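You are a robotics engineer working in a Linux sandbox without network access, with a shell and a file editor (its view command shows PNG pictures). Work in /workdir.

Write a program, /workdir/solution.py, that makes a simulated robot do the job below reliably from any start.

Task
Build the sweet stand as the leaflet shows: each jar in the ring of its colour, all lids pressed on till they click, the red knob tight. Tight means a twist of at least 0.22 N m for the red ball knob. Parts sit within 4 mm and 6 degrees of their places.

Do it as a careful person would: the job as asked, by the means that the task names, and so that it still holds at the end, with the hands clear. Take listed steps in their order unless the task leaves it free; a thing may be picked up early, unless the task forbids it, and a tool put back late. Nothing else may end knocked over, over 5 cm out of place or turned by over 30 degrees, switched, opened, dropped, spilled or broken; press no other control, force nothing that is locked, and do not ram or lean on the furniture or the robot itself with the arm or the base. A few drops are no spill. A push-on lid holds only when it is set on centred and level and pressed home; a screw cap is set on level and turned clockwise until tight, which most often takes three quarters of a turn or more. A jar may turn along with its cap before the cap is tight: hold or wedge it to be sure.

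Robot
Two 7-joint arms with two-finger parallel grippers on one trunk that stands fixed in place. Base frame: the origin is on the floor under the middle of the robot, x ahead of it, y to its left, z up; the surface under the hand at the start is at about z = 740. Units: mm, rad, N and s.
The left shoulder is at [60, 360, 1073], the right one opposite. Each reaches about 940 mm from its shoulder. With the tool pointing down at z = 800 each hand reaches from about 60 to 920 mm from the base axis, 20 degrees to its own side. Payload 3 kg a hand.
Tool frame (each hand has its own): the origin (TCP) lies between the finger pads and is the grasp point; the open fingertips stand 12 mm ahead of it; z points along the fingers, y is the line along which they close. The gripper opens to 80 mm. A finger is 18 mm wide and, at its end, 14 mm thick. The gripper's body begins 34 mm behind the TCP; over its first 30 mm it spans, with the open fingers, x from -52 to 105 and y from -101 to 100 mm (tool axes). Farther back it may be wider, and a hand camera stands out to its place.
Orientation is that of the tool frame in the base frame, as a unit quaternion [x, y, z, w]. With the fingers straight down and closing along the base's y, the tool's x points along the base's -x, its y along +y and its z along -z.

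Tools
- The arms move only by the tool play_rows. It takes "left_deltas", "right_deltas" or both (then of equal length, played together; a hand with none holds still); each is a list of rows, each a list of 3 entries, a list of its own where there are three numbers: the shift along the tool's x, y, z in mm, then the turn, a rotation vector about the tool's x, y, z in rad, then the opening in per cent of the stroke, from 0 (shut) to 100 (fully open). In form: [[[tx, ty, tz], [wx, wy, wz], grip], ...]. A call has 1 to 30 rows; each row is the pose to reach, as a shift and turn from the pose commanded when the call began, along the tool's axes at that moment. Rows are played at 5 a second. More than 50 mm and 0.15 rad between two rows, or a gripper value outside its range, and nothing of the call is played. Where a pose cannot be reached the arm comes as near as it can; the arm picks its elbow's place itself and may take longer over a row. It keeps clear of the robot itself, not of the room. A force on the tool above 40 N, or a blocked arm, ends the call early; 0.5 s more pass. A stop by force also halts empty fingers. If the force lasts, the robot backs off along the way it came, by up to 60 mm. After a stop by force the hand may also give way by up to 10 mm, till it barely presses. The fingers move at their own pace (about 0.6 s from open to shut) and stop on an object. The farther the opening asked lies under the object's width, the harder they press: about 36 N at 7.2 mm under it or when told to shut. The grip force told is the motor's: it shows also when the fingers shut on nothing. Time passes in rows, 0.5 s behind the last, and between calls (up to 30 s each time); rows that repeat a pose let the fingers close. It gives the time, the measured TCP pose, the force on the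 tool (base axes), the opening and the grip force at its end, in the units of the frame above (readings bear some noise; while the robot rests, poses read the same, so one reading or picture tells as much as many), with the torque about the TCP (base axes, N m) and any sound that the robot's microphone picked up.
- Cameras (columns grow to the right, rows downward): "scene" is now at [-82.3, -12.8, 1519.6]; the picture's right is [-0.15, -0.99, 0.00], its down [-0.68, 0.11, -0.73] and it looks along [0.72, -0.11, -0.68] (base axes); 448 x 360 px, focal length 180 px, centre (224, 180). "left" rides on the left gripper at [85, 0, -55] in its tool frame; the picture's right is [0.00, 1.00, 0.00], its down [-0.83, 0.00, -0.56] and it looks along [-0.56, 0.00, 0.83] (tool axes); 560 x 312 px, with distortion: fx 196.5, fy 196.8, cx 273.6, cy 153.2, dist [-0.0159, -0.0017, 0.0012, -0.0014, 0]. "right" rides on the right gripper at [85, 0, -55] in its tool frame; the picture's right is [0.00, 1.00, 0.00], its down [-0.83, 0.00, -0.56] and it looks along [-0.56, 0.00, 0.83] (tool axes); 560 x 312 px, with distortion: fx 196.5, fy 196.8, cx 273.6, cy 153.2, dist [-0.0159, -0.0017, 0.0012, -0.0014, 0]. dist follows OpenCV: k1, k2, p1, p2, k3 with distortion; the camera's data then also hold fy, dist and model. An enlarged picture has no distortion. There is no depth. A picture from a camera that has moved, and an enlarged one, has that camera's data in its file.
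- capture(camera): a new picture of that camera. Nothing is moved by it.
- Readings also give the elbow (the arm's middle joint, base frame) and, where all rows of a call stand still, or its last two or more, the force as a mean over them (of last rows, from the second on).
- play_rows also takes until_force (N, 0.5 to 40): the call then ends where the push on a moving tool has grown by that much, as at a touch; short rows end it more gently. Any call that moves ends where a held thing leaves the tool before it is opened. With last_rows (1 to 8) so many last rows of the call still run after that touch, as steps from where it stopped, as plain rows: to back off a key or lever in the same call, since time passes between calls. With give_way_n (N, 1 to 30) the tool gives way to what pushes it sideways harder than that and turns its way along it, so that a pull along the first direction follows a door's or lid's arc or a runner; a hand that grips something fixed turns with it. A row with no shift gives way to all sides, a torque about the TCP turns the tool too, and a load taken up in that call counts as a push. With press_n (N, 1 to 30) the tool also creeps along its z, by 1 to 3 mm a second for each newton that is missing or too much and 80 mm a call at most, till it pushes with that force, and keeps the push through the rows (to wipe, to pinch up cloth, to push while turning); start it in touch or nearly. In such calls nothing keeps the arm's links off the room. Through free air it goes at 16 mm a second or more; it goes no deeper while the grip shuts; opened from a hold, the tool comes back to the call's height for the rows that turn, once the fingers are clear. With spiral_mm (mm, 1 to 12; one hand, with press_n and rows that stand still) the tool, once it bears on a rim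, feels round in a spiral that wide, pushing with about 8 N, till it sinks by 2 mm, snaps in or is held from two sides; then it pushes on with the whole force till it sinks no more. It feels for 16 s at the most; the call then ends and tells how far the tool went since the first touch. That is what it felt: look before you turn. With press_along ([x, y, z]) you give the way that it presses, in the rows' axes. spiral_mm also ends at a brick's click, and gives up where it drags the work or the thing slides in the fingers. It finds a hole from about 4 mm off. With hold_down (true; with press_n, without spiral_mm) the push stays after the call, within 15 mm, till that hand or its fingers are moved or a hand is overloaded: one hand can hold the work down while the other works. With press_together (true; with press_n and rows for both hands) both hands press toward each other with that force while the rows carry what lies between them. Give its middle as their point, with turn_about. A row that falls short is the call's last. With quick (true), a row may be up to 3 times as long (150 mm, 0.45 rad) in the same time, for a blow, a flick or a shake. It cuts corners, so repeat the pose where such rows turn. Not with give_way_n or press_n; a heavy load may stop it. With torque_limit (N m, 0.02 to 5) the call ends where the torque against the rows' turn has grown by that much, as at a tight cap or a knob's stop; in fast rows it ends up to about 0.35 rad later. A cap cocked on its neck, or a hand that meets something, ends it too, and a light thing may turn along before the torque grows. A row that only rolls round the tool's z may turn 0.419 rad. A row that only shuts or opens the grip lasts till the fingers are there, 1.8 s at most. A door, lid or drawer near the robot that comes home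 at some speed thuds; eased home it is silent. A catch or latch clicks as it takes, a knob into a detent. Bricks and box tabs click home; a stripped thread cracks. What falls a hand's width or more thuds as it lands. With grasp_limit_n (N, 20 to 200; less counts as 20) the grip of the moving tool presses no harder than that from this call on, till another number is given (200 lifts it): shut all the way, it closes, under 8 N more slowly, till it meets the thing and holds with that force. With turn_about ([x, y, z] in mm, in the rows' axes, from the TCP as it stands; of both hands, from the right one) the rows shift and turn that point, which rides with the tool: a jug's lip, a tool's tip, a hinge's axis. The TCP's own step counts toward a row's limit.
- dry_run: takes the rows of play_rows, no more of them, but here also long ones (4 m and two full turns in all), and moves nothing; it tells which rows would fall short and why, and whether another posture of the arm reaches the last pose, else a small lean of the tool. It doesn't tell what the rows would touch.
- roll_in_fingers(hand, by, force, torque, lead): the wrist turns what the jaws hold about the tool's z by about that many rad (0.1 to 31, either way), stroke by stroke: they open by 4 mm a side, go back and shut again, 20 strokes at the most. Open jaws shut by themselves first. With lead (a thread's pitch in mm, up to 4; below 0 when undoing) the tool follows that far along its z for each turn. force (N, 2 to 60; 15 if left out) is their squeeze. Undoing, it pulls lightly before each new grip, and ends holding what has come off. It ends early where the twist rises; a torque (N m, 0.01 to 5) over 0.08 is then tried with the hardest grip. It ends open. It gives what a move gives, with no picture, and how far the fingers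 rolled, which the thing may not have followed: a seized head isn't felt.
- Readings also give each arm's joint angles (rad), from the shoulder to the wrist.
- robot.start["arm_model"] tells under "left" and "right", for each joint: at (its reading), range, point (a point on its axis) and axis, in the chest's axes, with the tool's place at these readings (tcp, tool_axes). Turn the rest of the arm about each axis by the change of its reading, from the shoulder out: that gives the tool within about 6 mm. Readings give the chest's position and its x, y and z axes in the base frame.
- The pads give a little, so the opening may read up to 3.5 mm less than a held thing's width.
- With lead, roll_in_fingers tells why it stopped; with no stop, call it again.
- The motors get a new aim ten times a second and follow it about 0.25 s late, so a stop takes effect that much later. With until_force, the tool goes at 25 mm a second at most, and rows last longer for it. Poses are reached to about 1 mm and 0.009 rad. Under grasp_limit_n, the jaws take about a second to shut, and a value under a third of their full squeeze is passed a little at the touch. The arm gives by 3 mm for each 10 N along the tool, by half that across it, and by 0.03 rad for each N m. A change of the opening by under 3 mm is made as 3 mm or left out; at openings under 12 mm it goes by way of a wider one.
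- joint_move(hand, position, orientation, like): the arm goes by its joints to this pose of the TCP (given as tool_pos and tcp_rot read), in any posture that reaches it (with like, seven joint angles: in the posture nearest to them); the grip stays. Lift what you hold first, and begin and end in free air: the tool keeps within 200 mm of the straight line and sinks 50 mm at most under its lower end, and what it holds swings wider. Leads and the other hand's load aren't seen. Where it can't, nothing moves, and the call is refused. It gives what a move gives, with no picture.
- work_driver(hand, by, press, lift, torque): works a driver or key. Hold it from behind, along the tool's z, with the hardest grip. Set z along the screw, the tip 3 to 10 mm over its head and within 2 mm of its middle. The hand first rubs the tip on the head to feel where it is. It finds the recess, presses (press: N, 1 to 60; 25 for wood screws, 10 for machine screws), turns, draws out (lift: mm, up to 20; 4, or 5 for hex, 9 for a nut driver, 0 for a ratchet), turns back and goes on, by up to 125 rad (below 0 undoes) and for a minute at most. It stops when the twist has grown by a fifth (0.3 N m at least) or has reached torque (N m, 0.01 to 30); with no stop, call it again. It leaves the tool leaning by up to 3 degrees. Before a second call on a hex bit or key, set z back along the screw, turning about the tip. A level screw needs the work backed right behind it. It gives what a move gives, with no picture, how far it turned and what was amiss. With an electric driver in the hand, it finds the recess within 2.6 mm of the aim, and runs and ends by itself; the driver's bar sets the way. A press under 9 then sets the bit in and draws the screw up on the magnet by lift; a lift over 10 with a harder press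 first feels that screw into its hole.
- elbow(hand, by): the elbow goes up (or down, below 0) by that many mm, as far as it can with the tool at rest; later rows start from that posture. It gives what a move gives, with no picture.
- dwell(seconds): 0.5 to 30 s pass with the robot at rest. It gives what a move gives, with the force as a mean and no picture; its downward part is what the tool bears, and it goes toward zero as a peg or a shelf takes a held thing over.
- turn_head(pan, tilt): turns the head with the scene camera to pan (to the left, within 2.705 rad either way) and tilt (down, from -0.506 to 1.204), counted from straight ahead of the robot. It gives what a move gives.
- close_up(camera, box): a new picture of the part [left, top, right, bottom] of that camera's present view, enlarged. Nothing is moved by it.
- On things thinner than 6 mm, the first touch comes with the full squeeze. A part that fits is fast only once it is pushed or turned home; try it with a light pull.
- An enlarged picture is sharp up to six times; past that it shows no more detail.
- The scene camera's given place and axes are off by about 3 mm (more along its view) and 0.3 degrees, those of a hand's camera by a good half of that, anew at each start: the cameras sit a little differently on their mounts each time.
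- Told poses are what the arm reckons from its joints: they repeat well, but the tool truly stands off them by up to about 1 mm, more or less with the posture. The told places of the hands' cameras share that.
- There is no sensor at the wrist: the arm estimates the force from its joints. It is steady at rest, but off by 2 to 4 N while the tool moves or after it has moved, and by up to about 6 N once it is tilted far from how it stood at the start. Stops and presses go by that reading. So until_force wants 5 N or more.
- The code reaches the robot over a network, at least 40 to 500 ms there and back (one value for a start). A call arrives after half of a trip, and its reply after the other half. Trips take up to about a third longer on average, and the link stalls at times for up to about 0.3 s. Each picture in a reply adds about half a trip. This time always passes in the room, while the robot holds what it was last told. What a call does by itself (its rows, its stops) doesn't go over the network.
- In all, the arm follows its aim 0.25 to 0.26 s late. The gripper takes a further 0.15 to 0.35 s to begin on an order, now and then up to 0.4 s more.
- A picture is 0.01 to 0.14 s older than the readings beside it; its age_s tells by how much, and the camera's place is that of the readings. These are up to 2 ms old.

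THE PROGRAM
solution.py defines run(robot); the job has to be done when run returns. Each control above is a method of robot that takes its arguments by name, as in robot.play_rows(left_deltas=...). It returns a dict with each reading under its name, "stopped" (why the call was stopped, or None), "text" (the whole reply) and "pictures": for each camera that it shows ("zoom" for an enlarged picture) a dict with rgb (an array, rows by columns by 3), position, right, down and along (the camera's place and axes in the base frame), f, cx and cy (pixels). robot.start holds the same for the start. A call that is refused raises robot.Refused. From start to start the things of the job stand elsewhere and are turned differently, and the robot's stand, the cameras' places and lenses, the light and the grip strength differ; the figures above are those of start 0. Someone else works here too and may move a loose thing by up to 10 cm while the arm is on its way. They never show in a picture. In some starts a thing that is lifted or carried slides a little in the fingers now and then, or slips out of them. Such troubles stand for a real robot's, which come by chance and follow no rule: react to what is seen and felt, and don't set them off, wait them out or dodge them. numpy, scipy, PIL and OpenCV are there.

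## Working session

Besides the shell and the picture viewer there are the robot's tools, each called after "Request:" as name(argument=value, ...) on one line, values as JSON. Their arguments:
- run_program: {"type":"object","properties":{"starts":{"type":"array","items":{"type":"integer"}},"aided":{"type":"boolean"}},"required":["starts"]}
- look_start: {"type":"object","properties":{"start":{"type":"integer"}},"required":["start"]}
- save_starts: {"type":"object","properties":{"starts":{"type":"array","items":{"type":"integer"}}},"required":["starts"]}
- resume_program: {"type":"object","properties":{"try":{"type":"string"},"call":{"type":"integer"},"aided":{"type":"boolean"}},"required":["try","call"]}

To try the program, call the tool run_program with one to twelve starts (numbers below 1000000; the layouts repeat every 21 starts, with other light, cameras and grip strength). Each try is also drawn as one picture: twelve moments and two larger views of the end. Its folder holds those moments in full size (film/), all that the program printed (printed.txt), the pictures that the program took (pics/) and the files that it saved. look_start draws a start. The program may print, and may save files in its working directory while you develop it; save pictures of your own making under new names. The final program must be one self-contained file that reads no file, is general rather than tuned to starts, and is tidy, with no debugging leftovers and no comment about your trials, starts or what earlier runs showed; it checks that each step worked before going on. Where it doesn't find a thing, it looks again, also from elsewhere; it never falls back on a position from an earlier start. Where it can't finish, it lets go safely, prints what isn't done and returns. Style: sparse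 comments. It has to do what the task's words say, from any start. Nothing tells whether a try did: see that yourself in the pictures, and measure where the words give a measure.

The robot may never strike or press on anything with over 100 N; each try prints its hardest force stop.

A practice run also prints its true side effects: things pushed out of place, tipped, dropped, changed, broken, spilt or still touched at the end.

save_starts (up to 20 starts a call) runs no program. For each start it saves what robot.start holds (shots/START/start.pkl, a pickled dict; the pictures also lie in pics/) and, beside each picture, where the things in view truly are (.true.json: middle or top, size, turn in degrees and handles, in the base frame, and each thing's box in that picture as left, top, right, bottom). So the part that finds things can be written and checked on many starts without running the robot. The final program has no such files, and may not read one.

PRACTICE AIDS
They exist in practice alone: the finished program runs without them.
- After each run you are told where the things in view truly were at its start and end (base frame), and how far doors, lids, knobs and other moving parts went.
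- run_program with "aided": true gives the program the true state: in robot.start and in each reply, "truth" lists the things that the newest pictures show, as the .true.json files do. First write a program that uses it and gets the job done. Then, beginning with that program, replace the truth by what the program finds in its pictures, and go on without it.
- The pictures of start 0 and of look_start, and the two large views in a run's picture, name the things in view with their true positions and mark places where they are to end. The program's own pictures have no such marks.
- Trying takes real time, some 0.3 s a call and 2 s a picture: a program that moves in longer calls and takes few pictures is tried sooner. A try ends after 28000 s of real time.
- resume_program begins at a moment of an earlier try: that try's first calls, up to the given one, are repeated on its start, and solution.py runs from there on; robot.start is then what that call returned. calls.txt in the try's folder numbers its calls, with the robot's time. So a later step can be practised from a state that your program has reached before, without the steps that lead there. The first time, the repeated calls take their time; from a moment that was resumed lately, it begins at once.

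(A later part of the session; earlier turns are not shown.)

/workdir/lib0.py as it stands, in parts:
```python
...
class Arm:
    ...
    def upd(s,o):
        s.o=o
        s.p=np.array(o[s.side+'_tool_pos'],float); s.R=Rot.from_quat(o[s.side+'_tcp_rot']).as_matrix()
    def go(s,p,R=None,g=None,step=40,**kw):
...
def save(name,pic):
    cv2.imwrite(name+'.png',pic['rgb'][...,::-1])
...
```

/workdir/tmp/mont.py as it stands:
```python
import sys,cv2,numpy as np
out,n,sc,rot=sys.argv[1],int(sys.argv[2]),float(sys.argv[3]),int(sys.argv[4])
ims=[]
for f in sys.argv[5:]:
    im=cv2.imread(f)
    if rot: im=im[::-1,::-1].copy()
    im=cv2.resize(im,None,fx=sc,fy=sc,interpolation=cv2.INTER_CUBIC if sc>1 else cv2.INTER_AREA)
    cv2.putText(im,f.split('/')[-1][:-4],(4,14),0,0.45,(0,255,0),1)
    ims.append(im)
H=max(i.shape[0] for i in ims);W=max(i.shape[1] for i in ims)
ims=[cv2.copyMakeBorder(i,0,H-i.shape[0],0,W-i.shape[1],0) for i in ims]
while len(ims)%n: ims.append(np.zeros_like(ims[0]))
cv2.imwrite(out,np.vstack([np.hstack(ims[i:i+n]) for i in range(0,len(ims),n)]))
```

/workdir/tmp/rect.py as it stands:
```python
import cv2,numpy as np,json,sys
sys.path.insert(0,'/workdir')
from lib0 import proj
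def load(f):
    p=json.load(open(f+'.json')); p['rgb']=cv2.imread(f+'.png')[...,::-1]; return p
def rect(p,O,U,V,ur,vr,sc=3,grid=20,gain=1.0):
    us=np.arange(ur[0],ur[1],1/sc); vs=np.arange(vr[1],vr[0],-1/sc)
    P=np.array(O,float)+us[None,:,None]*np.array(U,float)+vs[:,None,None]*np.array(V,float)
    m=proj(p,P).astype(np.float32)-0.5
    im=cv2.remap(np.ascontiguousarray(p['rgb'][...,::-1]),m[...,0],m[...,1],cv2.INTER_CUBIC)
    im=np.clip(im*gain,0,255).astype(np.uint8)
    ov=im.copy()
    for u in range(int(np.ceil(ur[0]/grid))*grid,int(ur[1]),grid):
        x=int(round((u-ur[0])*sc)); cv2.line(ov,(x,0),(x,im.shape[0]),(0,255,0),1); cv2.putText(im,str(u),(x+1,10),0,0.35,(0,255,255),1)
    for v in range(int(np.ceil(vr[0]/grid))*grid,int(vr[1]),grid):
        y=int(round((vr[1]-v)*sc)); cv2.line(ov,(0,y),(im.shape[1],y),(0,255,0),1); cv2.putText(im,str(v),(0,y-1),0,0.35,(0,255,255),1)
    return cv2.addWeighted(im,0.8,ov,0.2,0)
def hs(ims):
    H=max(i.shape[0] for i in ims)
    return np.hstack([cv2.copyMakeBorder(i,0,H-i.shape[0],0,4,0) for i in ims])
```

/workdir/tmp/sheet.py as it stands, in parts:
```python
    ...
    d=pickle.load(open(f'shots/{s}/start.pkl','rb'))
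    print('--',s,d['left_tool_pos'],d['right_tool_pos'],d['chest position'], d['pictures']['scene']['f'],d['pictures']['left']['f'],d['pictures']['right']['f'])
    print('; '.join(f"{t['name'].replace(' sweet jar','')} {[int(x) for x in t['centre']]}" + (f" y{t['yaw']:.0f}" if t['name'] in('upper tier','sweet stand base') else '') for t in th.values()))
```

```bash
cd /workdir; P=runs/006_start0/pics; Z=($(ls $P/*.png | grep -v 000_)); python3 tmp/mont.py tmp/m.png 3 1 1 ${Z[@]}; grep ' go ' runs/006_start0/printed.txt | cut -c1-90
```

```text
left go [ 450.  350. 1050.] -> [ 450.6  349.5 1050.6] None []
right go [ 600. -350. 1100.] -> [ 600.  -350.2 1100. ] None []
right go [ 612.1 -142.  1055.8] -> [ 612.2 -141.6 1055.5] None []
right go [ 665.  -251.6 1055.8] -> [ 664.5 -251.9 1055.4] None []
right go [ 762.9 -138.6 1069.2] -> [ 732.7 -173.1 1065. ] None []
right go [ 654.5  -41.7 1055.8] -> [ 654.9  -43.6 1055.2] None []
right go [ 550. -300. 1100.] -> [ 551.  -298.7 1101. ] None []
right go [ 593.4 -191.1  909.3] -> [ 593.3 -191.8  910.3] None []
right go [ 550. -400. 1050.] -> [ 550.6 -398.8 1048.4] None []
right go [ 697.8 -513.   910. ] -> [ 696.6 -513.6  910.8] None []
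right go [ 721.  -560.9  910. ] -> [ 721.1 -561.2  909.3] None []
right go [ 782.  -513.   919.7] -> [ 767.1 -525.4  917.3] None []
right go [ 721.  -465.1  910. ] -> [ 720.6 -464.8  909.7] None []
right go [ 628.6 -513.   861.1] -> [ 629.2 -512.5  861.2] None []
right go [ 550. -400. 1000.] -> [ 550.6 -400.8 1000.6] None []
right go [ 631.3 -339.   866.4] -> [ 631.7 -339.2  865.2] None []
right go [ 569.6 -339.   868.4] -> [ 569.2 -339.4  869.4] None []
right go [ 538.2 -339.   855.3] -> [ 538.  -339.2  854.7] None []
right go [ 600. -450.  950.] -> [ 599.9 -449.8  950.9] None []
right go [ 596.9 -442.6  840.9] -> [ 597.5 -442.   840.4] None []
left go [ 650.  100. 1000.] -> [649.8  99.9 999.5] None []
left go [794.6  30.  870.4] -> [795.1  29.1 871.1] None []
left go [804.9  51.5 870.4] -> [805.2  52.3 869.8] None []
left go [765.8  47.4 857.3] -> [765.4  47.2 857.8] None []
left go [ 600.  300. 1100.] -> [ 601.3  300.1 1099.9] None []
right go [ 550. -300. 1100.] -> [ 549.7 -299.3 1099.4] None []
right go [ 752. -142. 1060.] -> [ 751.5 -141.4 1059.3] None []
right go [ 752. -142.  992.] -> [ 752.6 -141.6  992.5] None []
right go [ 752. -142.  992.] -> [ 752.1 -142.2  993. ] None []
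```

View /workdir/tmp/m.png

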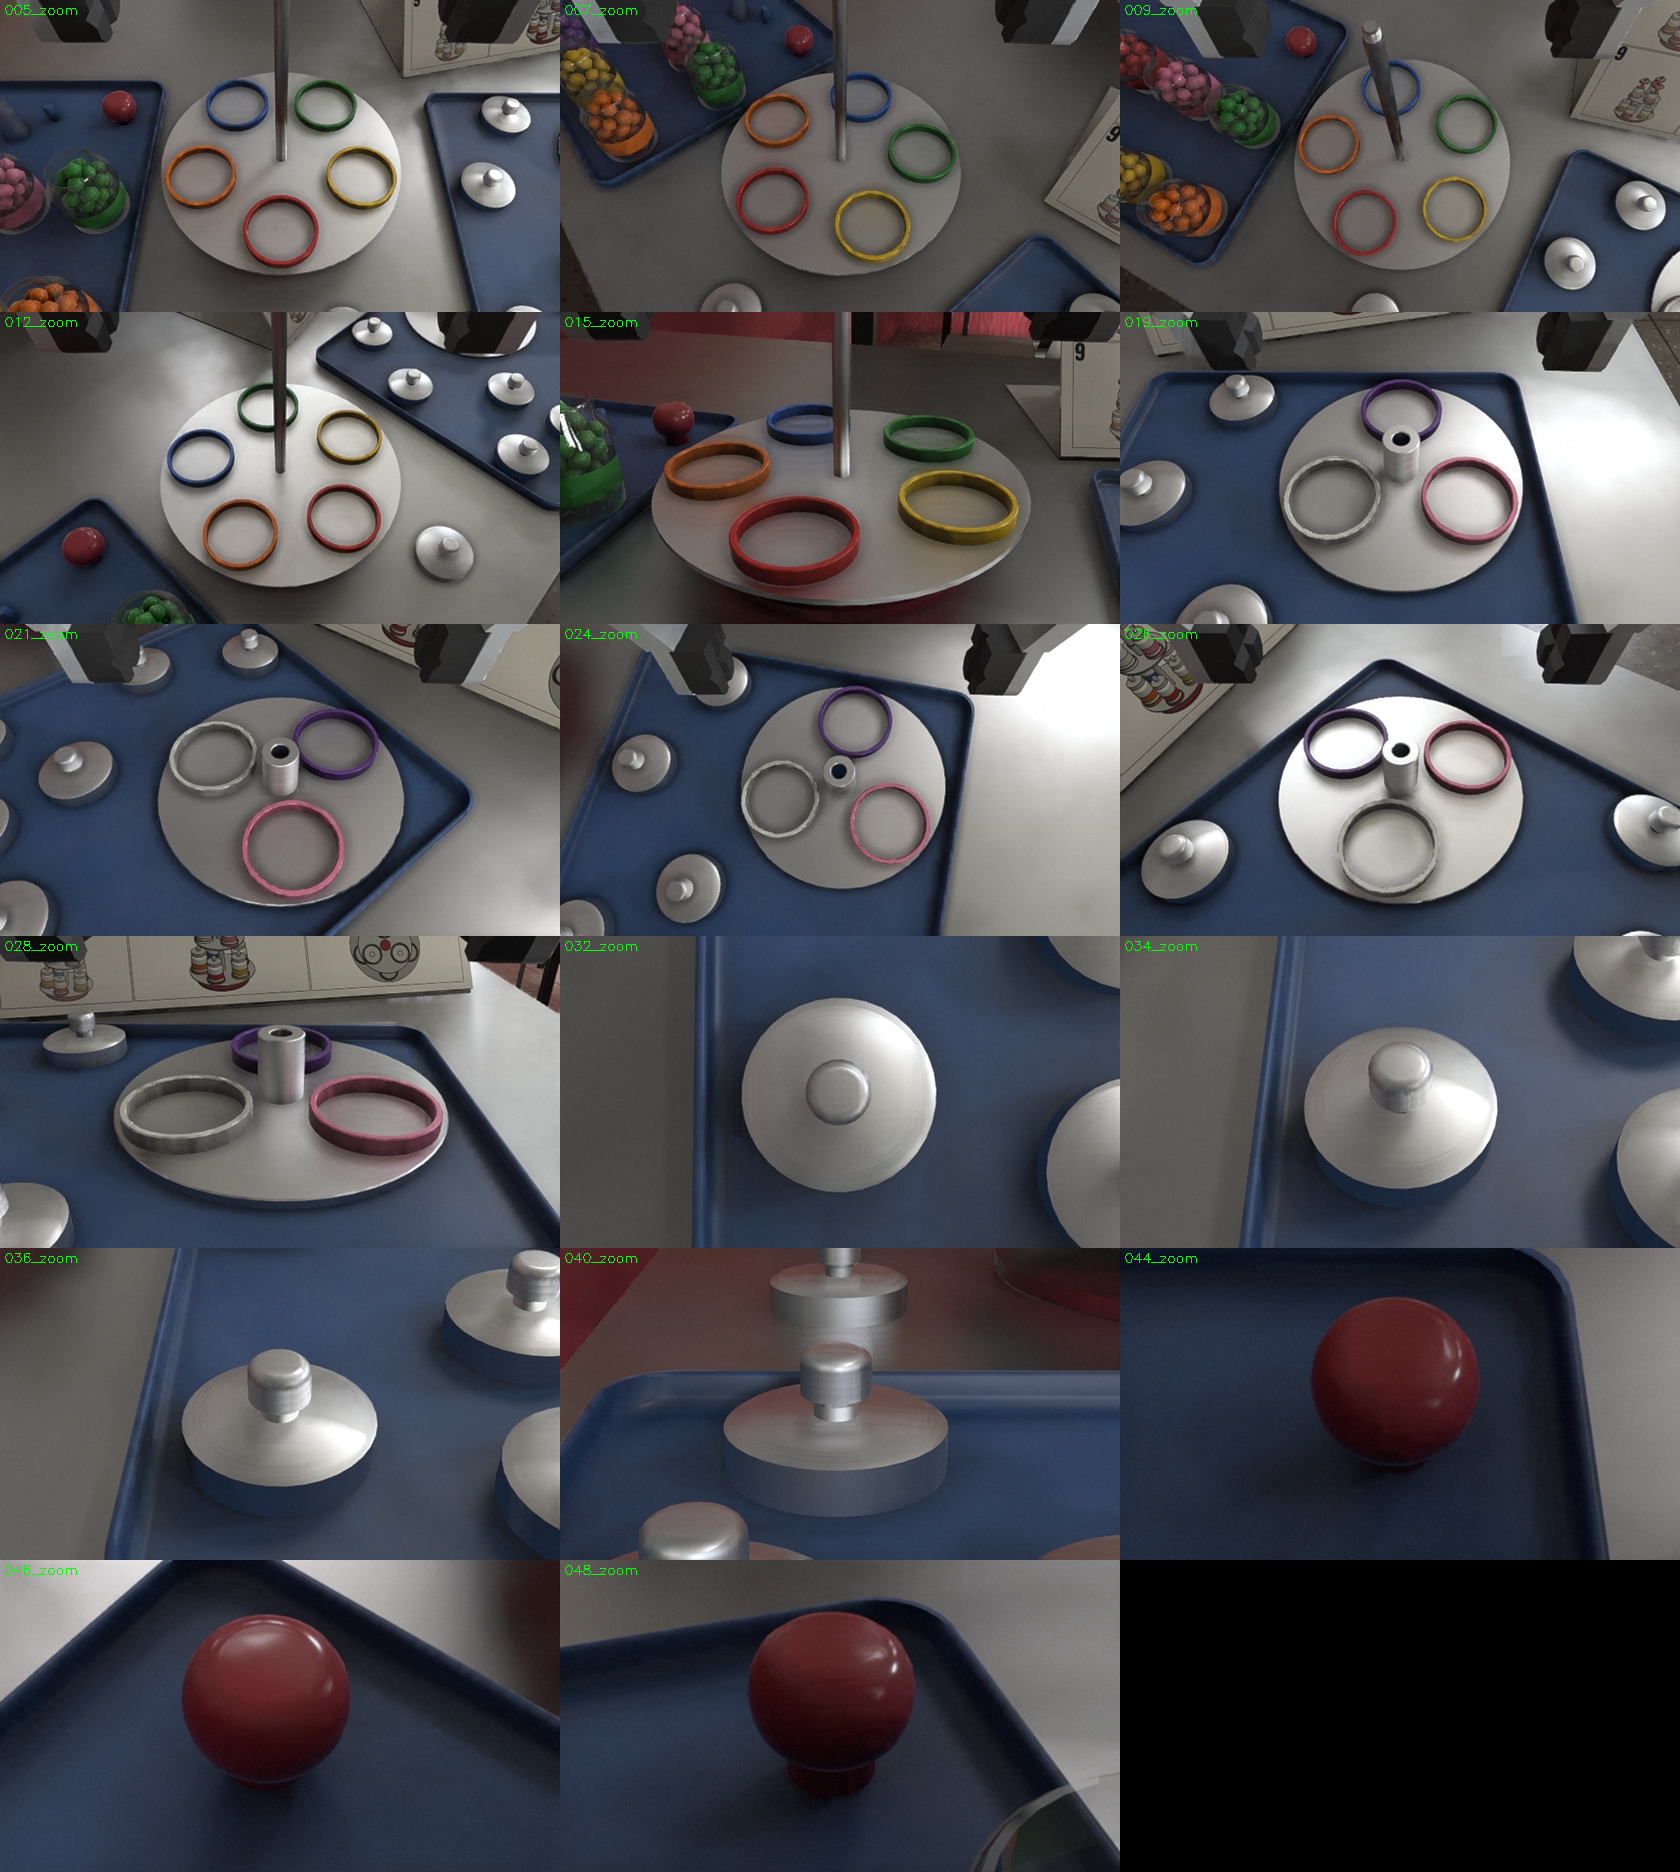

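```bash
cd /workdir; python3 - <<'E'
import sys; sys.path.insert(0,'/workdir/tmp')
from rect import *
P='/workdir/runs/006_start0/pics/'
a=rect(load(P+'009_zoom'),[752,-142,784],[0,-1,0],[1,0,0],(-120,120),(-120,120),2.5,20,gain=1.3)
b=rect(load(P+'024_zoom'),[759,-513,756],[0,-1,0],[1,0,0],(-100,100),(-100,100),3,20)
c=rect(load(P+'032_zoom'),[597,-339,755],[0,-1,0],[1,0,0],(-35,35),(-35,35),8,5)
r1=hs([a,b,c])
a=rect(load(P+'040_zoom'),[597,-339,744],[1,0,0],[0,0,1],(-35,35),(-15,40),8,5,gain=1.3)
b=rect(load(P+'028_zoom'),[759,-513,744],[0,-1,0],[0,0,1],(-40,40),(-15,50),7,5)
c=rect(load(P+'015_zoom'),[752,-142,740],[0.3,-0.955,0],[0,0,1],(-120,120),(-20,120),2.5,10,gain=1.3)
r2=hs([a,b,c])
W=max(r1.shape[1],r2.shape[1])
cv2.imwrite('/workdir/tmp/m.png',np.vstack([cv2.copyMakeBorder(r,0,0,0,W-r.shape[1],0) for r in (r1,r2)]))
E
```

```text
(no output)
```

View /workdir/tmp/m.png

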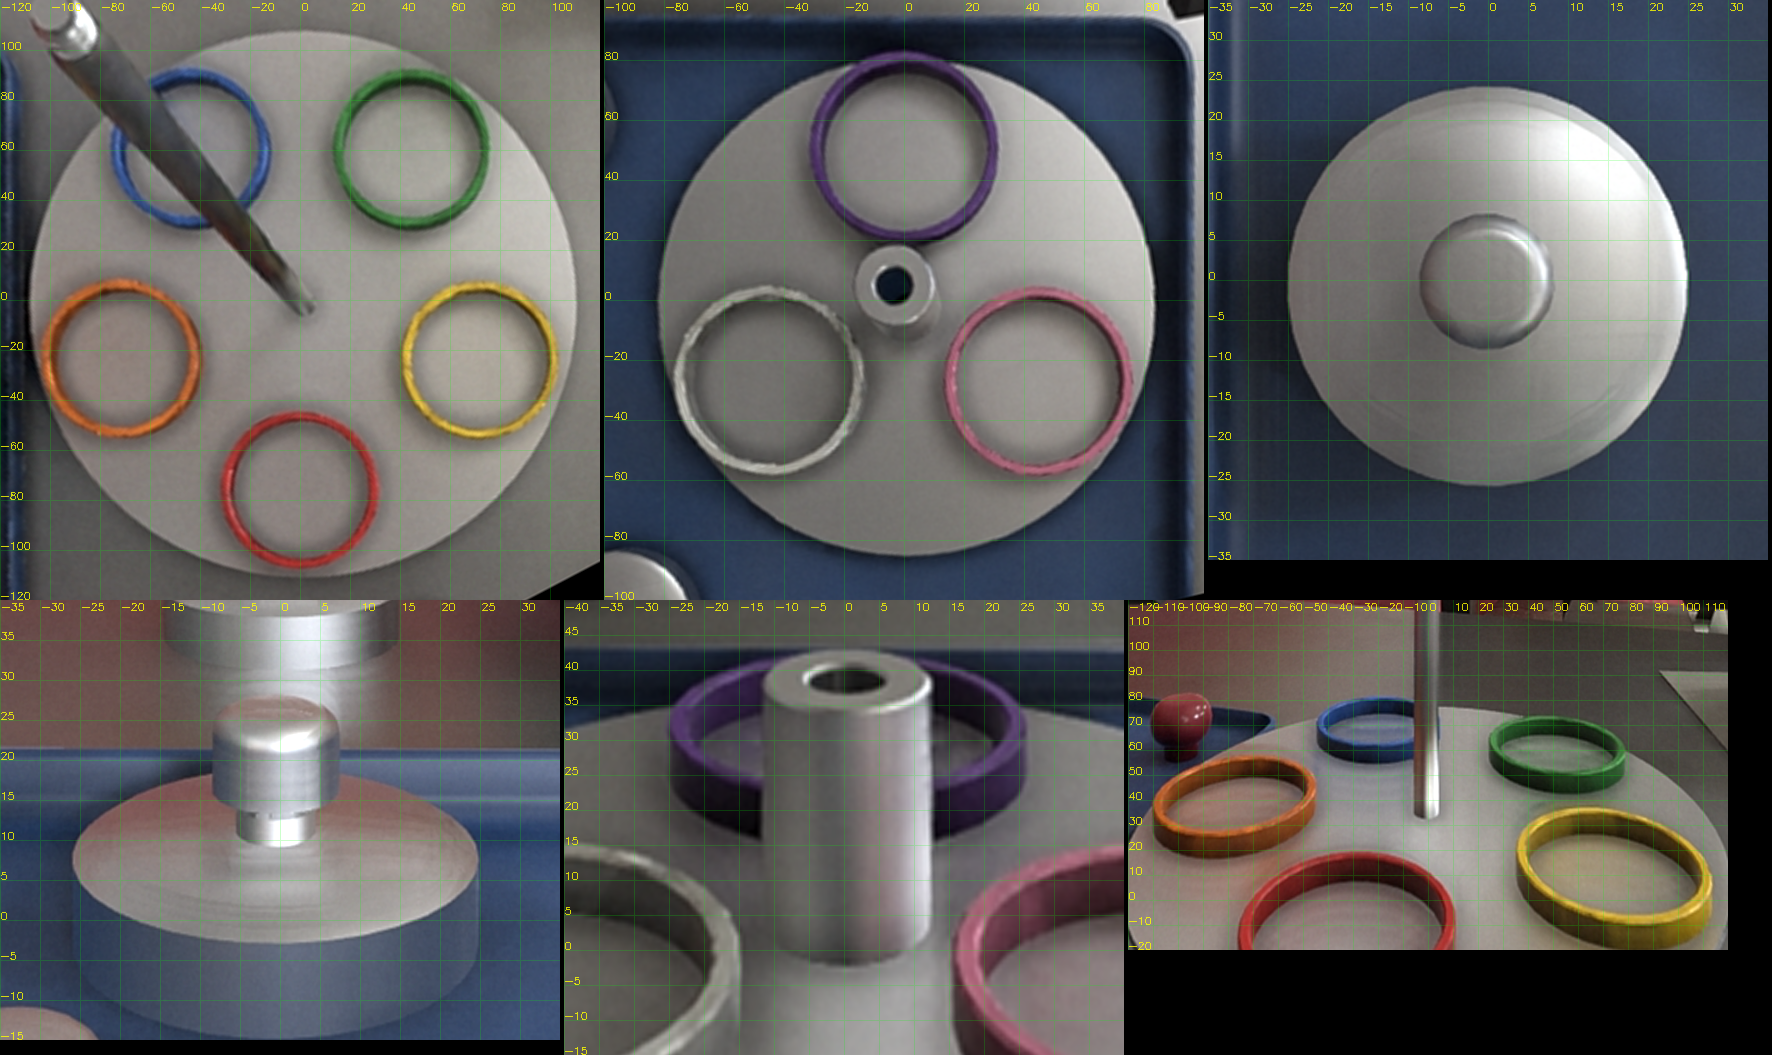

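```bash
cd /workdir; cat > tmp/geo.py <<'E'
import sys; sys.path.insert(0,'/workdir/tmp')
from rect import *
from scipy.optimize import least_squares
from scipy.spatial.transform import Rotation as Rot
from scipy.ndimage import map_coordinates
np.set_printoptions(precision=2,suppress=True,linewidth=150)
P='/workdir/runs/006_start0/pics/'
Bv=[load(P+n+'_zoom') for n in ('005','007','009','012','015')]
Tv=[load(P+n+'_zoom') for n in ('019','021','024','026','028')]
def cam(p,c):
    A=np.array([p['right'],p['down'],p['along']]).T
    return np.array(p['position'])+A@c[:3],A@Rot.from_rotvec(c[3:6]/1000).as_matrix()
def pj(p,c,X):
    o,A=cam(p,c); d=(X-o)@A
    return np.array([p['cx'],p['cy']])+p['f']*(1+c[6]/1000)*d[:,:2]/d[:,2:]
for p in Bv+Tv:
    im=cv2.GaussianBlur(p['rgb'].astype(np.float32),(0,0),0.7)
    p['sat']=(im.max(2)-im.min(2))/(im.max(2)+10)
    p['lum']=np.log(im.mean(2)+10)
a=np.linspace(0,2*np.pi,60,endpoint=False); N=np.stack([np.cos(a),np.sin(a),0*a],1)
names='tx ty tz wx wy wz f bx by bz ba Rb ro ri h Rp tx ty tz ta Rt Rq'.split()
x=np.array([0,0,0,0,0,0,0,752,-142,776,0,76,31,28,8,112,759,-513,748,0,52,86.])
def curves(x,p,isb):
    out=[];C=np.array(p['position'])
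    c=x[7:10] if isb else x[16:19]
    angs=np.radians(x[10]+np.array([180,108,36,-36,-108])) if isb else np.radians(x[19]+np.array([0,-120]))
    for an in angs:
        rc=c+(x[11] if isb else x[20])*np.array([np.cos(an),np.sin(an),0])
        c0=(x0[7:10] if isb else x0[16:19])+(76 if isb else 52)*np.array([np.cos(round(an,1)),np.sin(round(an,1)),0])
        face=((C-c0-30*N)*N).sum(1)>0
        out.append((rc+x[12]*N+np.outer(~face,[0,0,x[14]]),'sat',-1))
        out.append((rc+x[13]*N+np.outer(face,[0,0,x[14]]),'sat',1))
    out.append((c+(x[15] if isb else x[21])*N,'lum',-1))
    return out
x0=x.copy()
for it,rng in enumerate((6,5,4,3,2,2)):
    obs=[]
    for p,isb in [(p,True) for p in Bv]+[(p,False) for p in Tv]:
        L=[]
        for X,ft,sg in curves(x,p,isb):
            u=pj(p,x,X); n=pj(p,x,X+N*.1)-u
            t=pj(p,x,X+np.cross([0,0,1],N)*.1)-u; t/=np.linalg.norm(t,axis=1)[:,None]
            n=n-t*(n*t).sum(1)[:,None]; n/=np.linalg.norm(n,axis=1)[:,None]
            s=np.arange(-rng,rng+.01,.1)
            f=lambda d:map_coordinates(p[ft],((u[:,None]+(s+d)[None,:,None]*n[:,None]-.5)[...,::-1]).transpose(2,0,1),order=1,mode='nearest')
            g=sg*(f(.7)-f(-.7)); k=g.argmax(1); ok=(g.max(1)>.05)&(k>0)&(k<len(s)-1)
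            L.append((u+s[k][:,None]*n,n,ok))
        obs.append((p,isb,L))
    def res(x):
        r=[]
        for p,isb,L in obs:
            for (X,_,_),(u,n,ok) in zip(curves(x,p,isb),L): r.append((((pj(p,x,X)-u)*n).sum(1))[ok])
        return np.concatenate(r+[x[:3]/5,x[3:6]/10,[x[6]/10]])
    r=least_squares(res,x,loss='soft_l1',f_scale=.4); x=r.x
    print(rng,len(r.fun),np.median(abs(r.fun)))
print(dict(zip(names,x.round(2).tolist())))
np.save('/workdir/tmp/c006.npy',x[:7])
E
python3 tmp/geo.py
```

```text
6 4577 0.40371517587522376
5 4556 0.3989943367143407
4 4524 0.39670331693112515
3 4482 0.39089350232479936
2 4397 0.3795160039879811
2 4398 0.3951129600834414
{'tx': 759.05, 'ty': -513.84, 'tz': 749.69, 'wx': 3.4, 'wy': 3.87, 'wz': -3.58, 'f': -8.3, 'bx': 752.9, 'by': -141.87, 'bz': 776.38, 'ba': 0.06, 'Rb': 76.61, 'ro': 31.34, 'ri': 28.46, 'h': 8.16, 'Rp': 113.03, 'ta': 0.24, 'Rt': 52.47, 'Rq': 86.36}
```

```bash
mkdir -p /workdir/src; cd /workdir; cat > src/a_kin.py <<'E'
import numpy as np
import cv2
from scipy.ndimage import map_coordinates
from scipy.optimize import least_squares
from scipy.spatial.transform import Rotation

UP = np.array([0.0, 0.0, 1.0])
DEG = np.pi / 180


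def rot_z(a):
    c, s, o = np.cos(a), np.sin(a), np.zeros(np.shape(a))
    return np.moveaxis(np.array([[c, -s, o], [s, c, o], [o, o, o + 1]]), (0, 1), (-2, -1))


def rot_y(a):
    c, s, o = np.cos(a), np.sin(a), np.zeros(np.shape(a))
    return np.moveaxis(np.array([[c, o, s], [o, o + 1, o], [-s, o, c]]), (0, 1), (-2, -1))


def attitude(yaw, pitch):
    """Tool axes with level jaws; the camera faces along yaw and the fingers lean that way by pitch."""
    return rot_z(yaw) @ rot_y(np.pi - np.asarray(pitch, float))


def wrap(a):
    return (a + np.pi) % (2 * np.pi) - np.pi


def apply(R, v):
    return (R @ np.asarray(v, float)[..., None])[..., 0]


def norm(v):
    return np.linalg.norm(v, axis=-1)


class Kinematics:
    """Closed-form model of one arm; the left arm is the mirror image of the right one."""
    UPPER, FORE, HAND = np.array([82.5, 0, 316]), np.array([-82.5, 0, 384]), np.array([-88.0, 0, 207])

    def __init__(self, side, start):
        model = start['arm_model'][side]
        self.limits = np.array(model['range'])
        self.shoulder = np.array(model['point'][0]) + start['chest position']
        self.mirror = np.array([1, -1 if side == 'left' else 1, 1])

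    def forward(self, q):
        """TCP, tool axes, and the arm's links as balls (centre, radius)."""
        q = np.moveaxis(np.asarray(q, float), -1, 0)
        R3 = rot_z(q[0]) @ rot_y(q[1]) @ rot_z(q[2])
        R4 = R3 @ rot_y(q[3])
        R5 = R4 @ rot_z(q[4])
        R6 = R5 @ rot_y(q[5])
        elbow = R3 @ self.UPPER
        wrist = elbow + R4 @ self.FORE
        links = [(elbow, 85), (elbow / 2, 70)]
        links += [(wrist + R5 @ [0, y, -z], r) for y, z, r in (
            (-10, 0, 52), (35, 0, 54), (82, 0, 50), (82, 50, 42), (76, 100, 42), (55, 150, 48),
            (20, 200, 56), (0, 260, 62), (0, 330, 66))]
        links += [(wrist + R6 @ [-44, 0, 0], 50)]
        centres = np.stack([c for c, _ in links], -2) * self.mirror + self.shoulder
        tcp = (wrist + R6 @ self.HAND) * self.mirror + self.shoulder
        return tcp, R6 @ rot_z(q[6]) * np.outer(self.mirror, self.mirror), centres, np.array([r for _, r in links])

    def inverse(self, p, R, q7):
        """Joint angles with the elbow up for a given last joint; NaN where the pose is out of reach."""
        R6 = R * np.outer(self.mirror, self.mirror) @ rot_z(-q7)
        wrist = (p - self.shoulder) * self.mirror - R6 @ self.HAND
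        a, b = norm(self.UPPER), norm(self.FORE)
        straight = np.arctan2(82.5, 316) + np.arctan2(82.5, 384)
        with np.errstate(invalid='ignore'):
            q4 = straight + np.arccos((norm(wrist) ** 2 - a * a - b * b) / (2 * a * b))
            v4 = rot_y(-q4) @ self.UPPER + self.FORE
            v6 = apply(np.swapaxes(R6, -1, -2), wrist)
            spread = np.arccos(v4[..., 2] / np.hypot(v6[..., 0], v6[..., 2]))
        found = []
        for sign in (1, -1):
            q6 = wrap(sign * spread - np.arctan2(v6[..., 0], v6[..., 2]) - 1) + 1
            u = apply(rot_y(q6), v6)
            q5 = wrap(np.arctan2(0, v4[..., 0]) - np.arctan2(u[..., 1], u[..., 0]))
            R3 = R6 @ rot_y(-q6) @ rot_z(-q5) @ rot_y(-q4)
            for s in (1, -1):
                q1 = np.arctan2(s * R3[..., 1, 2], s * R3[..., 0, 2])
                q3 = np.arctan2(s * R3[..., 2, 1], -s * R3[..., 2, 0])
                q2 = s * np.arccos(np.clip(R3[..., 2, 2], -1, 1))
                found.append(np.stack([q1, q2, q3, q4, q5, q6, q7 + 0 * q1], -1))
        return np.stack(found, -2)

    def margin(self, q):
        return np.nan_to_num(np.minimum(q - self.limits[:, 0], self.limits[:, 1] - q).min(-1), nan=-1)


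def box_balls(xs, ys, zs, r, step):
    axes = [np.linspace(lo + r, hi - r, max(1, int(np.ceil((hi - lo - 2 * r) / step)) + 1)) for lo, hi in (xs, ys, zs)]
    grid = np.stack(np.meshgrid(*axes), -1).reshape(-1, 3)
    return np.c_[grid, np.full(len(grid), r)]


HAND_BALLS = np.vstack([
    box_balls((-20, 20), (-102, 102), (-46, -34), 6, 9.5),
    box_balls((-21, 21), (-104, 104), (-124, -38), 21, 20),
    box_balls((-53, -31), (-16, 16), (-100, -46), 4, 8),
    box_balls((75, 107), (-14, 14), (-82, -48), 10, 8),
    [[x, 0, -95 + (x - 30) * 0.55, 6] for x in range(30, 80, 8)],
    [[0, y, -135, 26] for y in (-68, -45, 45, 68)],
    [[0, 0, -z, 46] for z in range(135, 270, 22)],
    [[0, 0, -100, 34]]])


def hand_balls(opening):
    finger = [[x, y, z, r] for x in (-5, 5) for y, z, r in (
        (4, 8, 4.5), (10, 8, 4.5), (4, 0, 4.5), (10, 0, 4.5), (14, -8, 5), (18, -16, 5), (21, -23, 5), (20, -31, 6))]
    finger = np.array(finger) + [0, opening / 2, 0, 0]
    return np.vstack([finger, finger * [1, -1, 1, 1], HAND_BALLS])


def gap_to(cylinders, centres, radii):
    """Least distance from balls to upright cylinders given as rows of x, y, radius, bottom, top."""
    gap = np.full(centres.shape[:-2], 500.0)
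    for x, y, r, z0, z1 in cylinders:
        side = np.hypot(centres[..., 0] - x, centres[..., 1] - y) - r
        end = np.abs(centres[..., 2] - (z0 + z1) / 2) - (z1 - z0) / 2
        d = np.hypot(np.maximum(side, 0), np.maximum(end, 0)) + np.minimum(np.maximum(side, end), 0)
        gap = np.minimum(gap, (d - radii).min(-1))
    return gap
E
cat > tmp/reach.py <<'E'
import sys,pickle; sys.path.insert(0,'/workdir/src')
from a_kin import *
np.set_printoptions(precision=2,suppress=True,linewidth=170)
d=pickle.load(open('/workdir/shots/0/start.pkl','rb'))
K={s:Kinematics(s,d) for s in ('left','right')}
if __name__=='__main__':
  for s in K:
    q=np.array(d[s+'_joint angles']); p,R,c,r=K[s].forward(q); print(p,d[s+'_tool_pos'],c[0],d[s+'_elbow']); print(K[s].inverse(p,R,np.array(q[6])),q)
def scan(side,pt,obst,opening,pitches,rise=50,along=0):
    k=K[side]; yaws=np.arange(-180,180,10)*DEG; q7=np.arange(-3.45,1.9,0.1); H=hand_balls(opening)
    out=[]
    for th in pitches:
        R=attitude(yaws,th*DEG+0*yaws)
        P=pt-along*R[:,:,2]
        hg=np.min([gap_to(obst,(P+[0,0,z])[:,None]+H[:,:3]@np.swapaxes(R,1,2),H[:,3]) for z in np.linspace(0,rise,4)],0)
        best=None
        sc=1e9
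        for z in (0,rise):
            q=k.inverse((P+[0,0,z])[:,None],R[:,None],q7[None,:]+0*yaws[:,None])
            m=k.margin(q); _,_,c,r=k.forward(np.nan_to_num(q)); ag=gap_to(obst,c,r)
            s=np.minimum(np.minimum(ag-8,hg[:,None,None]),np.minimum(m,q[...,3]-0.467-0.1)*60); s=np.nan_to_num(s,nan=-99)
            s=np.where((c[...,0,2]>1100)&(q[...,1]>-0.5)&(abs(q[...,0])<1.8),s,-99)
            sc=np.minimum(sc,s)
            if z==0: q0=q
        i=np.unravel_index(sc.argmax(),sc.shape)
        out.append(f'{th}:{sc.max():.0f}@{yaws[i[0]]/DEG:.0f}')
    return '  '.join(out)
ANG=dict(red=180,orange=108,blue=36,green=-36,yellow=-108); UA=dict(purple=0,white=120,pink=-120)
def ring(b,a,r): return np.array([b[0]+r*np.cos(a*DEG),b[1]+r*np.sin(a*DEG)])
if __name__=='__main__':
  for b in ((789,-195),(767,-138),(714,-204),(795,-140)):
    print('base',b)
    base=[(*b,5,740,1009),(*b,112,740,784),(0,0,3000,0,745)]
    for c,a in ANG.items():
        ob=base+[(*ring(b,aa,76),27,776,853) for cc,aa in ANG.items() if cc!=c]
        print(' ',c,'R',scan('right',np.r_[ring(b,a,76),845],ob,52,(-30,-20,-10,0,10,20,30,40),along=3))
    for c,a in UA.items():
        ob=base+[(*b,15,1001,1038),(*b,12,776,1001),(*b,86,900,913)]+[(*ring(b,aa,52),27,905,982) for cc,aa in UA.items() if cc!=c]
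        print(' ',c,'R',scan('right',np.r_[ring(b,a,52),974],ob,52,(-30,-20,-10,0,10,20,30,40),along=3))
E
python3 tmp/reach.py
```

```text
[ 506.9   178.8  1016.86] [506.7, 179.0, 1016.9] [  97.02  341.13 1396.74] [97.0, 341.0, 1396.9]
[[ 0.39  2.54 -3.14  2.37  3.13  2.97  0.37]
 [-2.75 -2.54  0.01  2.37  3.13  2.97  0.37]
 [-2.85  0.13 -3.05  2.37  0.02  0.9   0.37]
 [ 0.29 -0.13  0.09  2.37  0.02  0.9   0.37]] [ 0.29 -0.13  0.09  2.37  0.02  0.9   0.37]
[ 605.57 -350.63 1039.47] [605.9, -349.9, 1039.6] [ 150.77 -358.3  1386.55] [150.9, -358.0, 1387.0]
[[ 0.02  2.39  3.14  2.12 -3.14  2.87  0.02]
 [-3.12 -2.39 -0.    2.12 -3.14  2.87  0.02]
 [ 0.02  0.03 -0.01  2.12  0.    0.99  0.02]
 [-3.12 -0.03  3.13  2.12  0.    0.99  0.02]] [ 0.02  0.03 -0.01  2.12  0.    0.99  0.02]
base (789, -195)
  red R -30:18@-150  -20:17@-150  -10:17@-120  0:18@0  10:27@0  20:27@0  30:27@0  40:27@0
  orange R -30:17@140  -20:17@140  -10:18@170  0:18@-70  10:26@-70  20:26@-70  30:26@-70  40:26@-70
  blue R -30:6@120  -20:-9@130  -10:-1@170  0:-99@-180  10:-1@-10  20:-9@-50  30:6@-60  40:10@-60
  green R -30:16@-110  -20:16@-100  -10:13@-90  0:4@-160  10:16@80  20:16@80  30:16@70  40:10@60
  yellow R -30:19@-80  -20:18@-40  -10:18@-170  0:18@70  10:26@70  20:26@70  30:26@70  40:26@70
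  purple R -30:-11@-90  -20:-12@-150  -10:-5@-150  0:-99@-180  10:4@-10  20:-6@0  30:-11@90  40:-8@90
  white R -30:21@100  -20:15@150  -10:13@150  0:11@100  10:6@-110  20:8@-10  30:18@-60  40:31@-60
  pink R -30:21@-140  -20:15@-150  -10:13@-150  0:11@-100  10:6@110  20:8@10  30:18@60  40:31@60
base (767, -138)
  red R -30:18@-150  -20:17@-150  -10:17@-120  0:18@0  10:27@0  20:27@0  30:27@0  40:27@0
  orange R -30:17@140  -20:17@140  -10:18@170  0:18@-70  10:26@-70  20:26@-70  30:26@-70  40:23@-70
  blue R -30:-7@130  -20:-9@130  -10:-1@170  0:-99@-180  10:-1@-10  20:-9@-50  30:-7@-50  40:1@-50
  green R -30:16@-110  -20:16@-100  -10:15@-80  0:13@-70  10:16@80  20:16@80  30:16@70  40:10@60
  yellow R -30:19@-80  -20:18@-40  -10:18@-170  0:18@70  10:26@70  20:26@70  30:26@70  40:26@70
  purple R -30:-5@-80  -20:-10@-80  -10:-5@-150  0:-99@-180  10:4@-10  20:-6@0  30:-5@100  40:-4@100
  white R -30:21@100  -20:15@90  -10:13@150  0:11@100  10:6@-10  20:8@-10  30:18@-60  40:31@-60
  pink R -30:21@-140  -20:15@-150  -10:13@-150  0:11@-100  10:6@110  20:8@10  30:18@60  40:31@60
base (714, -204)
  red R -30:18@-150  -20:17@-150  -10:17@-120  0:18@0  10:27@0  20:27@0  30:27@0  40:27@0
  orange R -30:19@80  -20:18@40  -10:18@170  0:18@-70  10:26@-70  20:26@-70  30:26@-70  40:26@-70
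  blue R -30:16@110  -20:17@70  -10:17@70  0:11@-180  10:16@-80  20:16@-80  30:16@-70  40:10@-60
  green R -30:17@-70  -20:17@-70  -10:17@-70  0:18@150  10:20@130  20:25@140  30:22@130  40:20@120
  yellow R -30:19@-80  -20:18@-40  -10:18@-170  0:18@70  10:26@70  20:26@70  30:26@70  40:26@70
  purple R -30:7@-50  -20:14@-40  -10:13@-30  0:11@-20  10:6@-130  20:8@130  30:7@130  40:1@120
  white R -30:21@100  -20:15@150  -10:13@150  0:11@100  10:6@-110  20:8@-10  30:18@-60  40:31@-60
  pink R -30:21@-140  -20:15@-150  -10:13@-150  0:11@-100  10:6@110  20:8@10  30:18@60  40:31@60
base (795, -140)
  red R -30:18@-150  -20:17@-150  -10:17@-120  0:18@0  10:27@0  20:27@0  30:27@0  40:27@0
  orange R -30:17@140  -20:17@140  -10:18@170  0:18@-70  10:26@-70  20:26@-70  30:26@-70  40:23@-60
  blue R -30:-10@140  -20:-16@-170  -10:-99@-180  0:-99@-180  10:-99@-180  20:-16@10  30:-10@-40  40:-7@-40
  green R -30:16@-110  -20:16@-100  -10:6@-100  0:-99@-180  10:7@80  20:16@80  30:16@70  40:10@60
  yellow R -30:19@-80  -20:18@-40  -10:18@-170  0:18@70  10:26@70  20:26@70  30:26@70  40:26@70
  purple R -30:-11@-90  -20:-12@-150  -10:-5@-150  0:-99@-180  10:4@-10  20:-6@0  30:-11@90  40:-8@90
  white R -30:21@110  -20:15@150  -10:13@150  0:11@100  10:6@-10  20:8@-10  30:18@-60  40:31@-60
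  pink R -30:21@-140  -20:15@-150  -10:13@-150  0:11@-100  10:6@110  20:8@10  30:18@60  40:31@60
```

```bash
cd /workdir; python3 - <<'E'
import sys,pickle; sys.path.insert(0,'/workdir/tmp')
from rect import *
ims=[]
for s,c in ((0,'right'),(0,'left'),(8,'right'),(8,'left'),(10,'right'),(10,'left'),(9,'right'),(9,'left')):
    p=pickle.load(open(f'shots/{s}/start.pkl','rb'))['pictures'][c]
    ims.append(rect(p,[0,0,742],[0,-1,0],[1,0,0],(-600,200) if c=='left' else (-100,900),(400,1250),0.55,100,gain=1.5))
rows=[hs([ims[i+1],ims[i],ims[i+3],ims[i+2]]) for i in (0,4)]
cv2.imwrite('tmp/m.png',np.vstack(rows))
E
```

```text
(no output)
```

View /workdir/tmp/m.png

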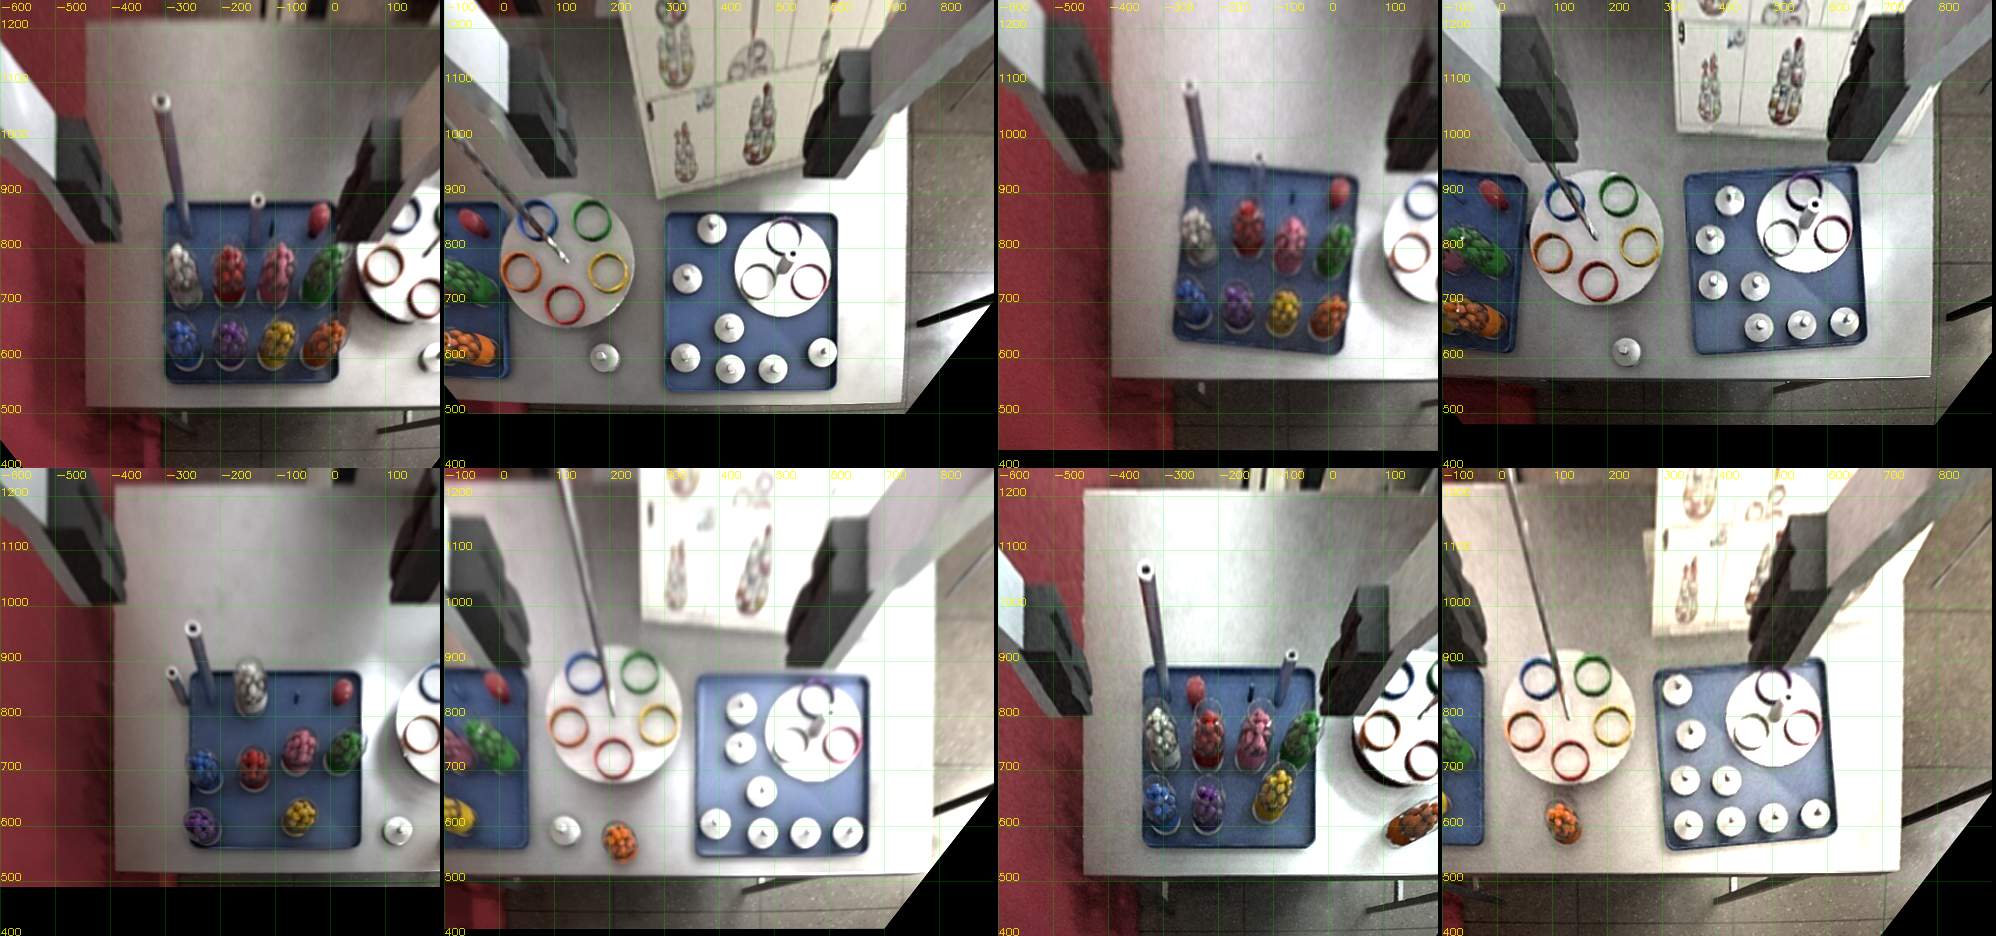

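```bash
cd /workdir; python3 - <<'E'
import sys; sys.path.insert(0,'/workdir/tmp')
from rect import *
def ray(p,u,v):
    d=np.array(p['along'])+np.array(p['right'])*(u-p['cx'])/p['f']+np.array(p['down'])*(v-p['cy'])/p['f']; return np.array(p['position']),d/np.linalg.norm(d)
def tri(rs):
    A=sum(np.eye(3)-np.outer(d,d) for o,d in rs); b=sum((np.eye(3)-np.outer(d,d))@o for o,d in rs); return np.linalg.solve(A,b)
a=load('runs/003_start0/pics/005_right'); b=load('runs/003_start0/pics/002_right')
f=lambda x,y:(560-x/1.5,312-y/1.5)
print(tri([ray(a,*f(275,148)),ray(b,*f(307,167))]),tri([ray(a,*f(257,443)),ray(b,*f(300,400))]),tri([ray(a,*f(654,374)),ray(b,*f(611,352))]))
E
cat lib0.py > solution.py; cat src/a_kin.py >> solution.py;  cat >> solution.py <<'E'
def run(robot):
    np.set_printoptions(precision=3,suppress=True,linewidth=170)
    R=Arm(robot,'right'); K=Kinematics('right',robot.start)
    def jm(p,yaw,pitch,q7):
        A=attitude(yaw,pitch); q=K.inverse(np.array(p,float),A,np.array(q7))
        cur=np.array(R.o['right_joint angles']); ok=K.margin(q)>0; q=q[ok]; q=q[np.abs(q-cur).sum(1).argmin()]
        t=R.o['time']
        o=robot.joint_move(hand='right',position=list(map(float,p)),orientation=Rotation.from_matrix(A).as_quat().tolist(),like=q.tolist()); R.upd(o)
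        print('jm dt',round(o['time']-t,2),'dq',np.abs(q-cur).max().round(2),'perr',R.p-p,'rerr',Rotation.from_matrix(R.R@A.T).as_rotvec(),'qerr',np.array(o['right_joint angles'])-q,o['stopped'],'fk',K.forward(o['right_joint angles'])[0]-R.p)
        return o
    def rows(d,n=1):
        p=R.p.copy(); q=np.array(R.o['right_joint angles'])
        o=robot.play_rows(right_deltas=[[list(R.R.T@d*k/n),[0,0,0],100] for k in range(1,n+1)]); R.upd(o)
        print('rows',d,R.p-p,np.array(o['right_joint angles'])-q,o['right_wrist_force'])
    o=jm([600,-400,950],0,0,0.0); print(o['text'])
    jm([600,-400,950],0,0,0.3); jm([600,-400,950],0,0,-0.3)
    rows(np.array([0,0,-60.]),4); rows(np.array([0,0,60.]),4)
    for d in ([1,0,0],[1,0,0],[-1,0,0],[.5,0,0],[0,.5,0],[0,.5,0],[0,-1,0],[0,0,.5],[0,0,-1],[0,0,0]): rows(np.array(d,float))
    jm([800,-450,950],0.5,0.3,-0.8); rows(np.array([0,0,-60.]),4); rows(np.array([0,0,60.]),4)
    jm([835,-450,1000],0.,0.,-0.12); rows(np.array([0,0,-60.]),4); rows(np.array([0,0,60.]),4)
    for d in ([1,0,0],[1,0,0],[-1,0,0],[.5,0,0],[0,.5,0],[0,.5,0],[0,-1,0],[0,0,.5],[0,0,-1],[0,0,0]): rows(np.array(d,float))
    jm([600,-400,950],2,0.3,-2.2)
    jm([550,-100,950],0.8,0.96,-0.2)
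    rows(np.array([0,0,100.]),4); rows(np.array([0,0,-100.]),4)
E
```

```text
[1037.89698891 -252.5037388  1002.53274157] [ 902.67354655 -281.29534547  736.80038213] [ 983.54083298 -686.56427017  746.90836408]
```

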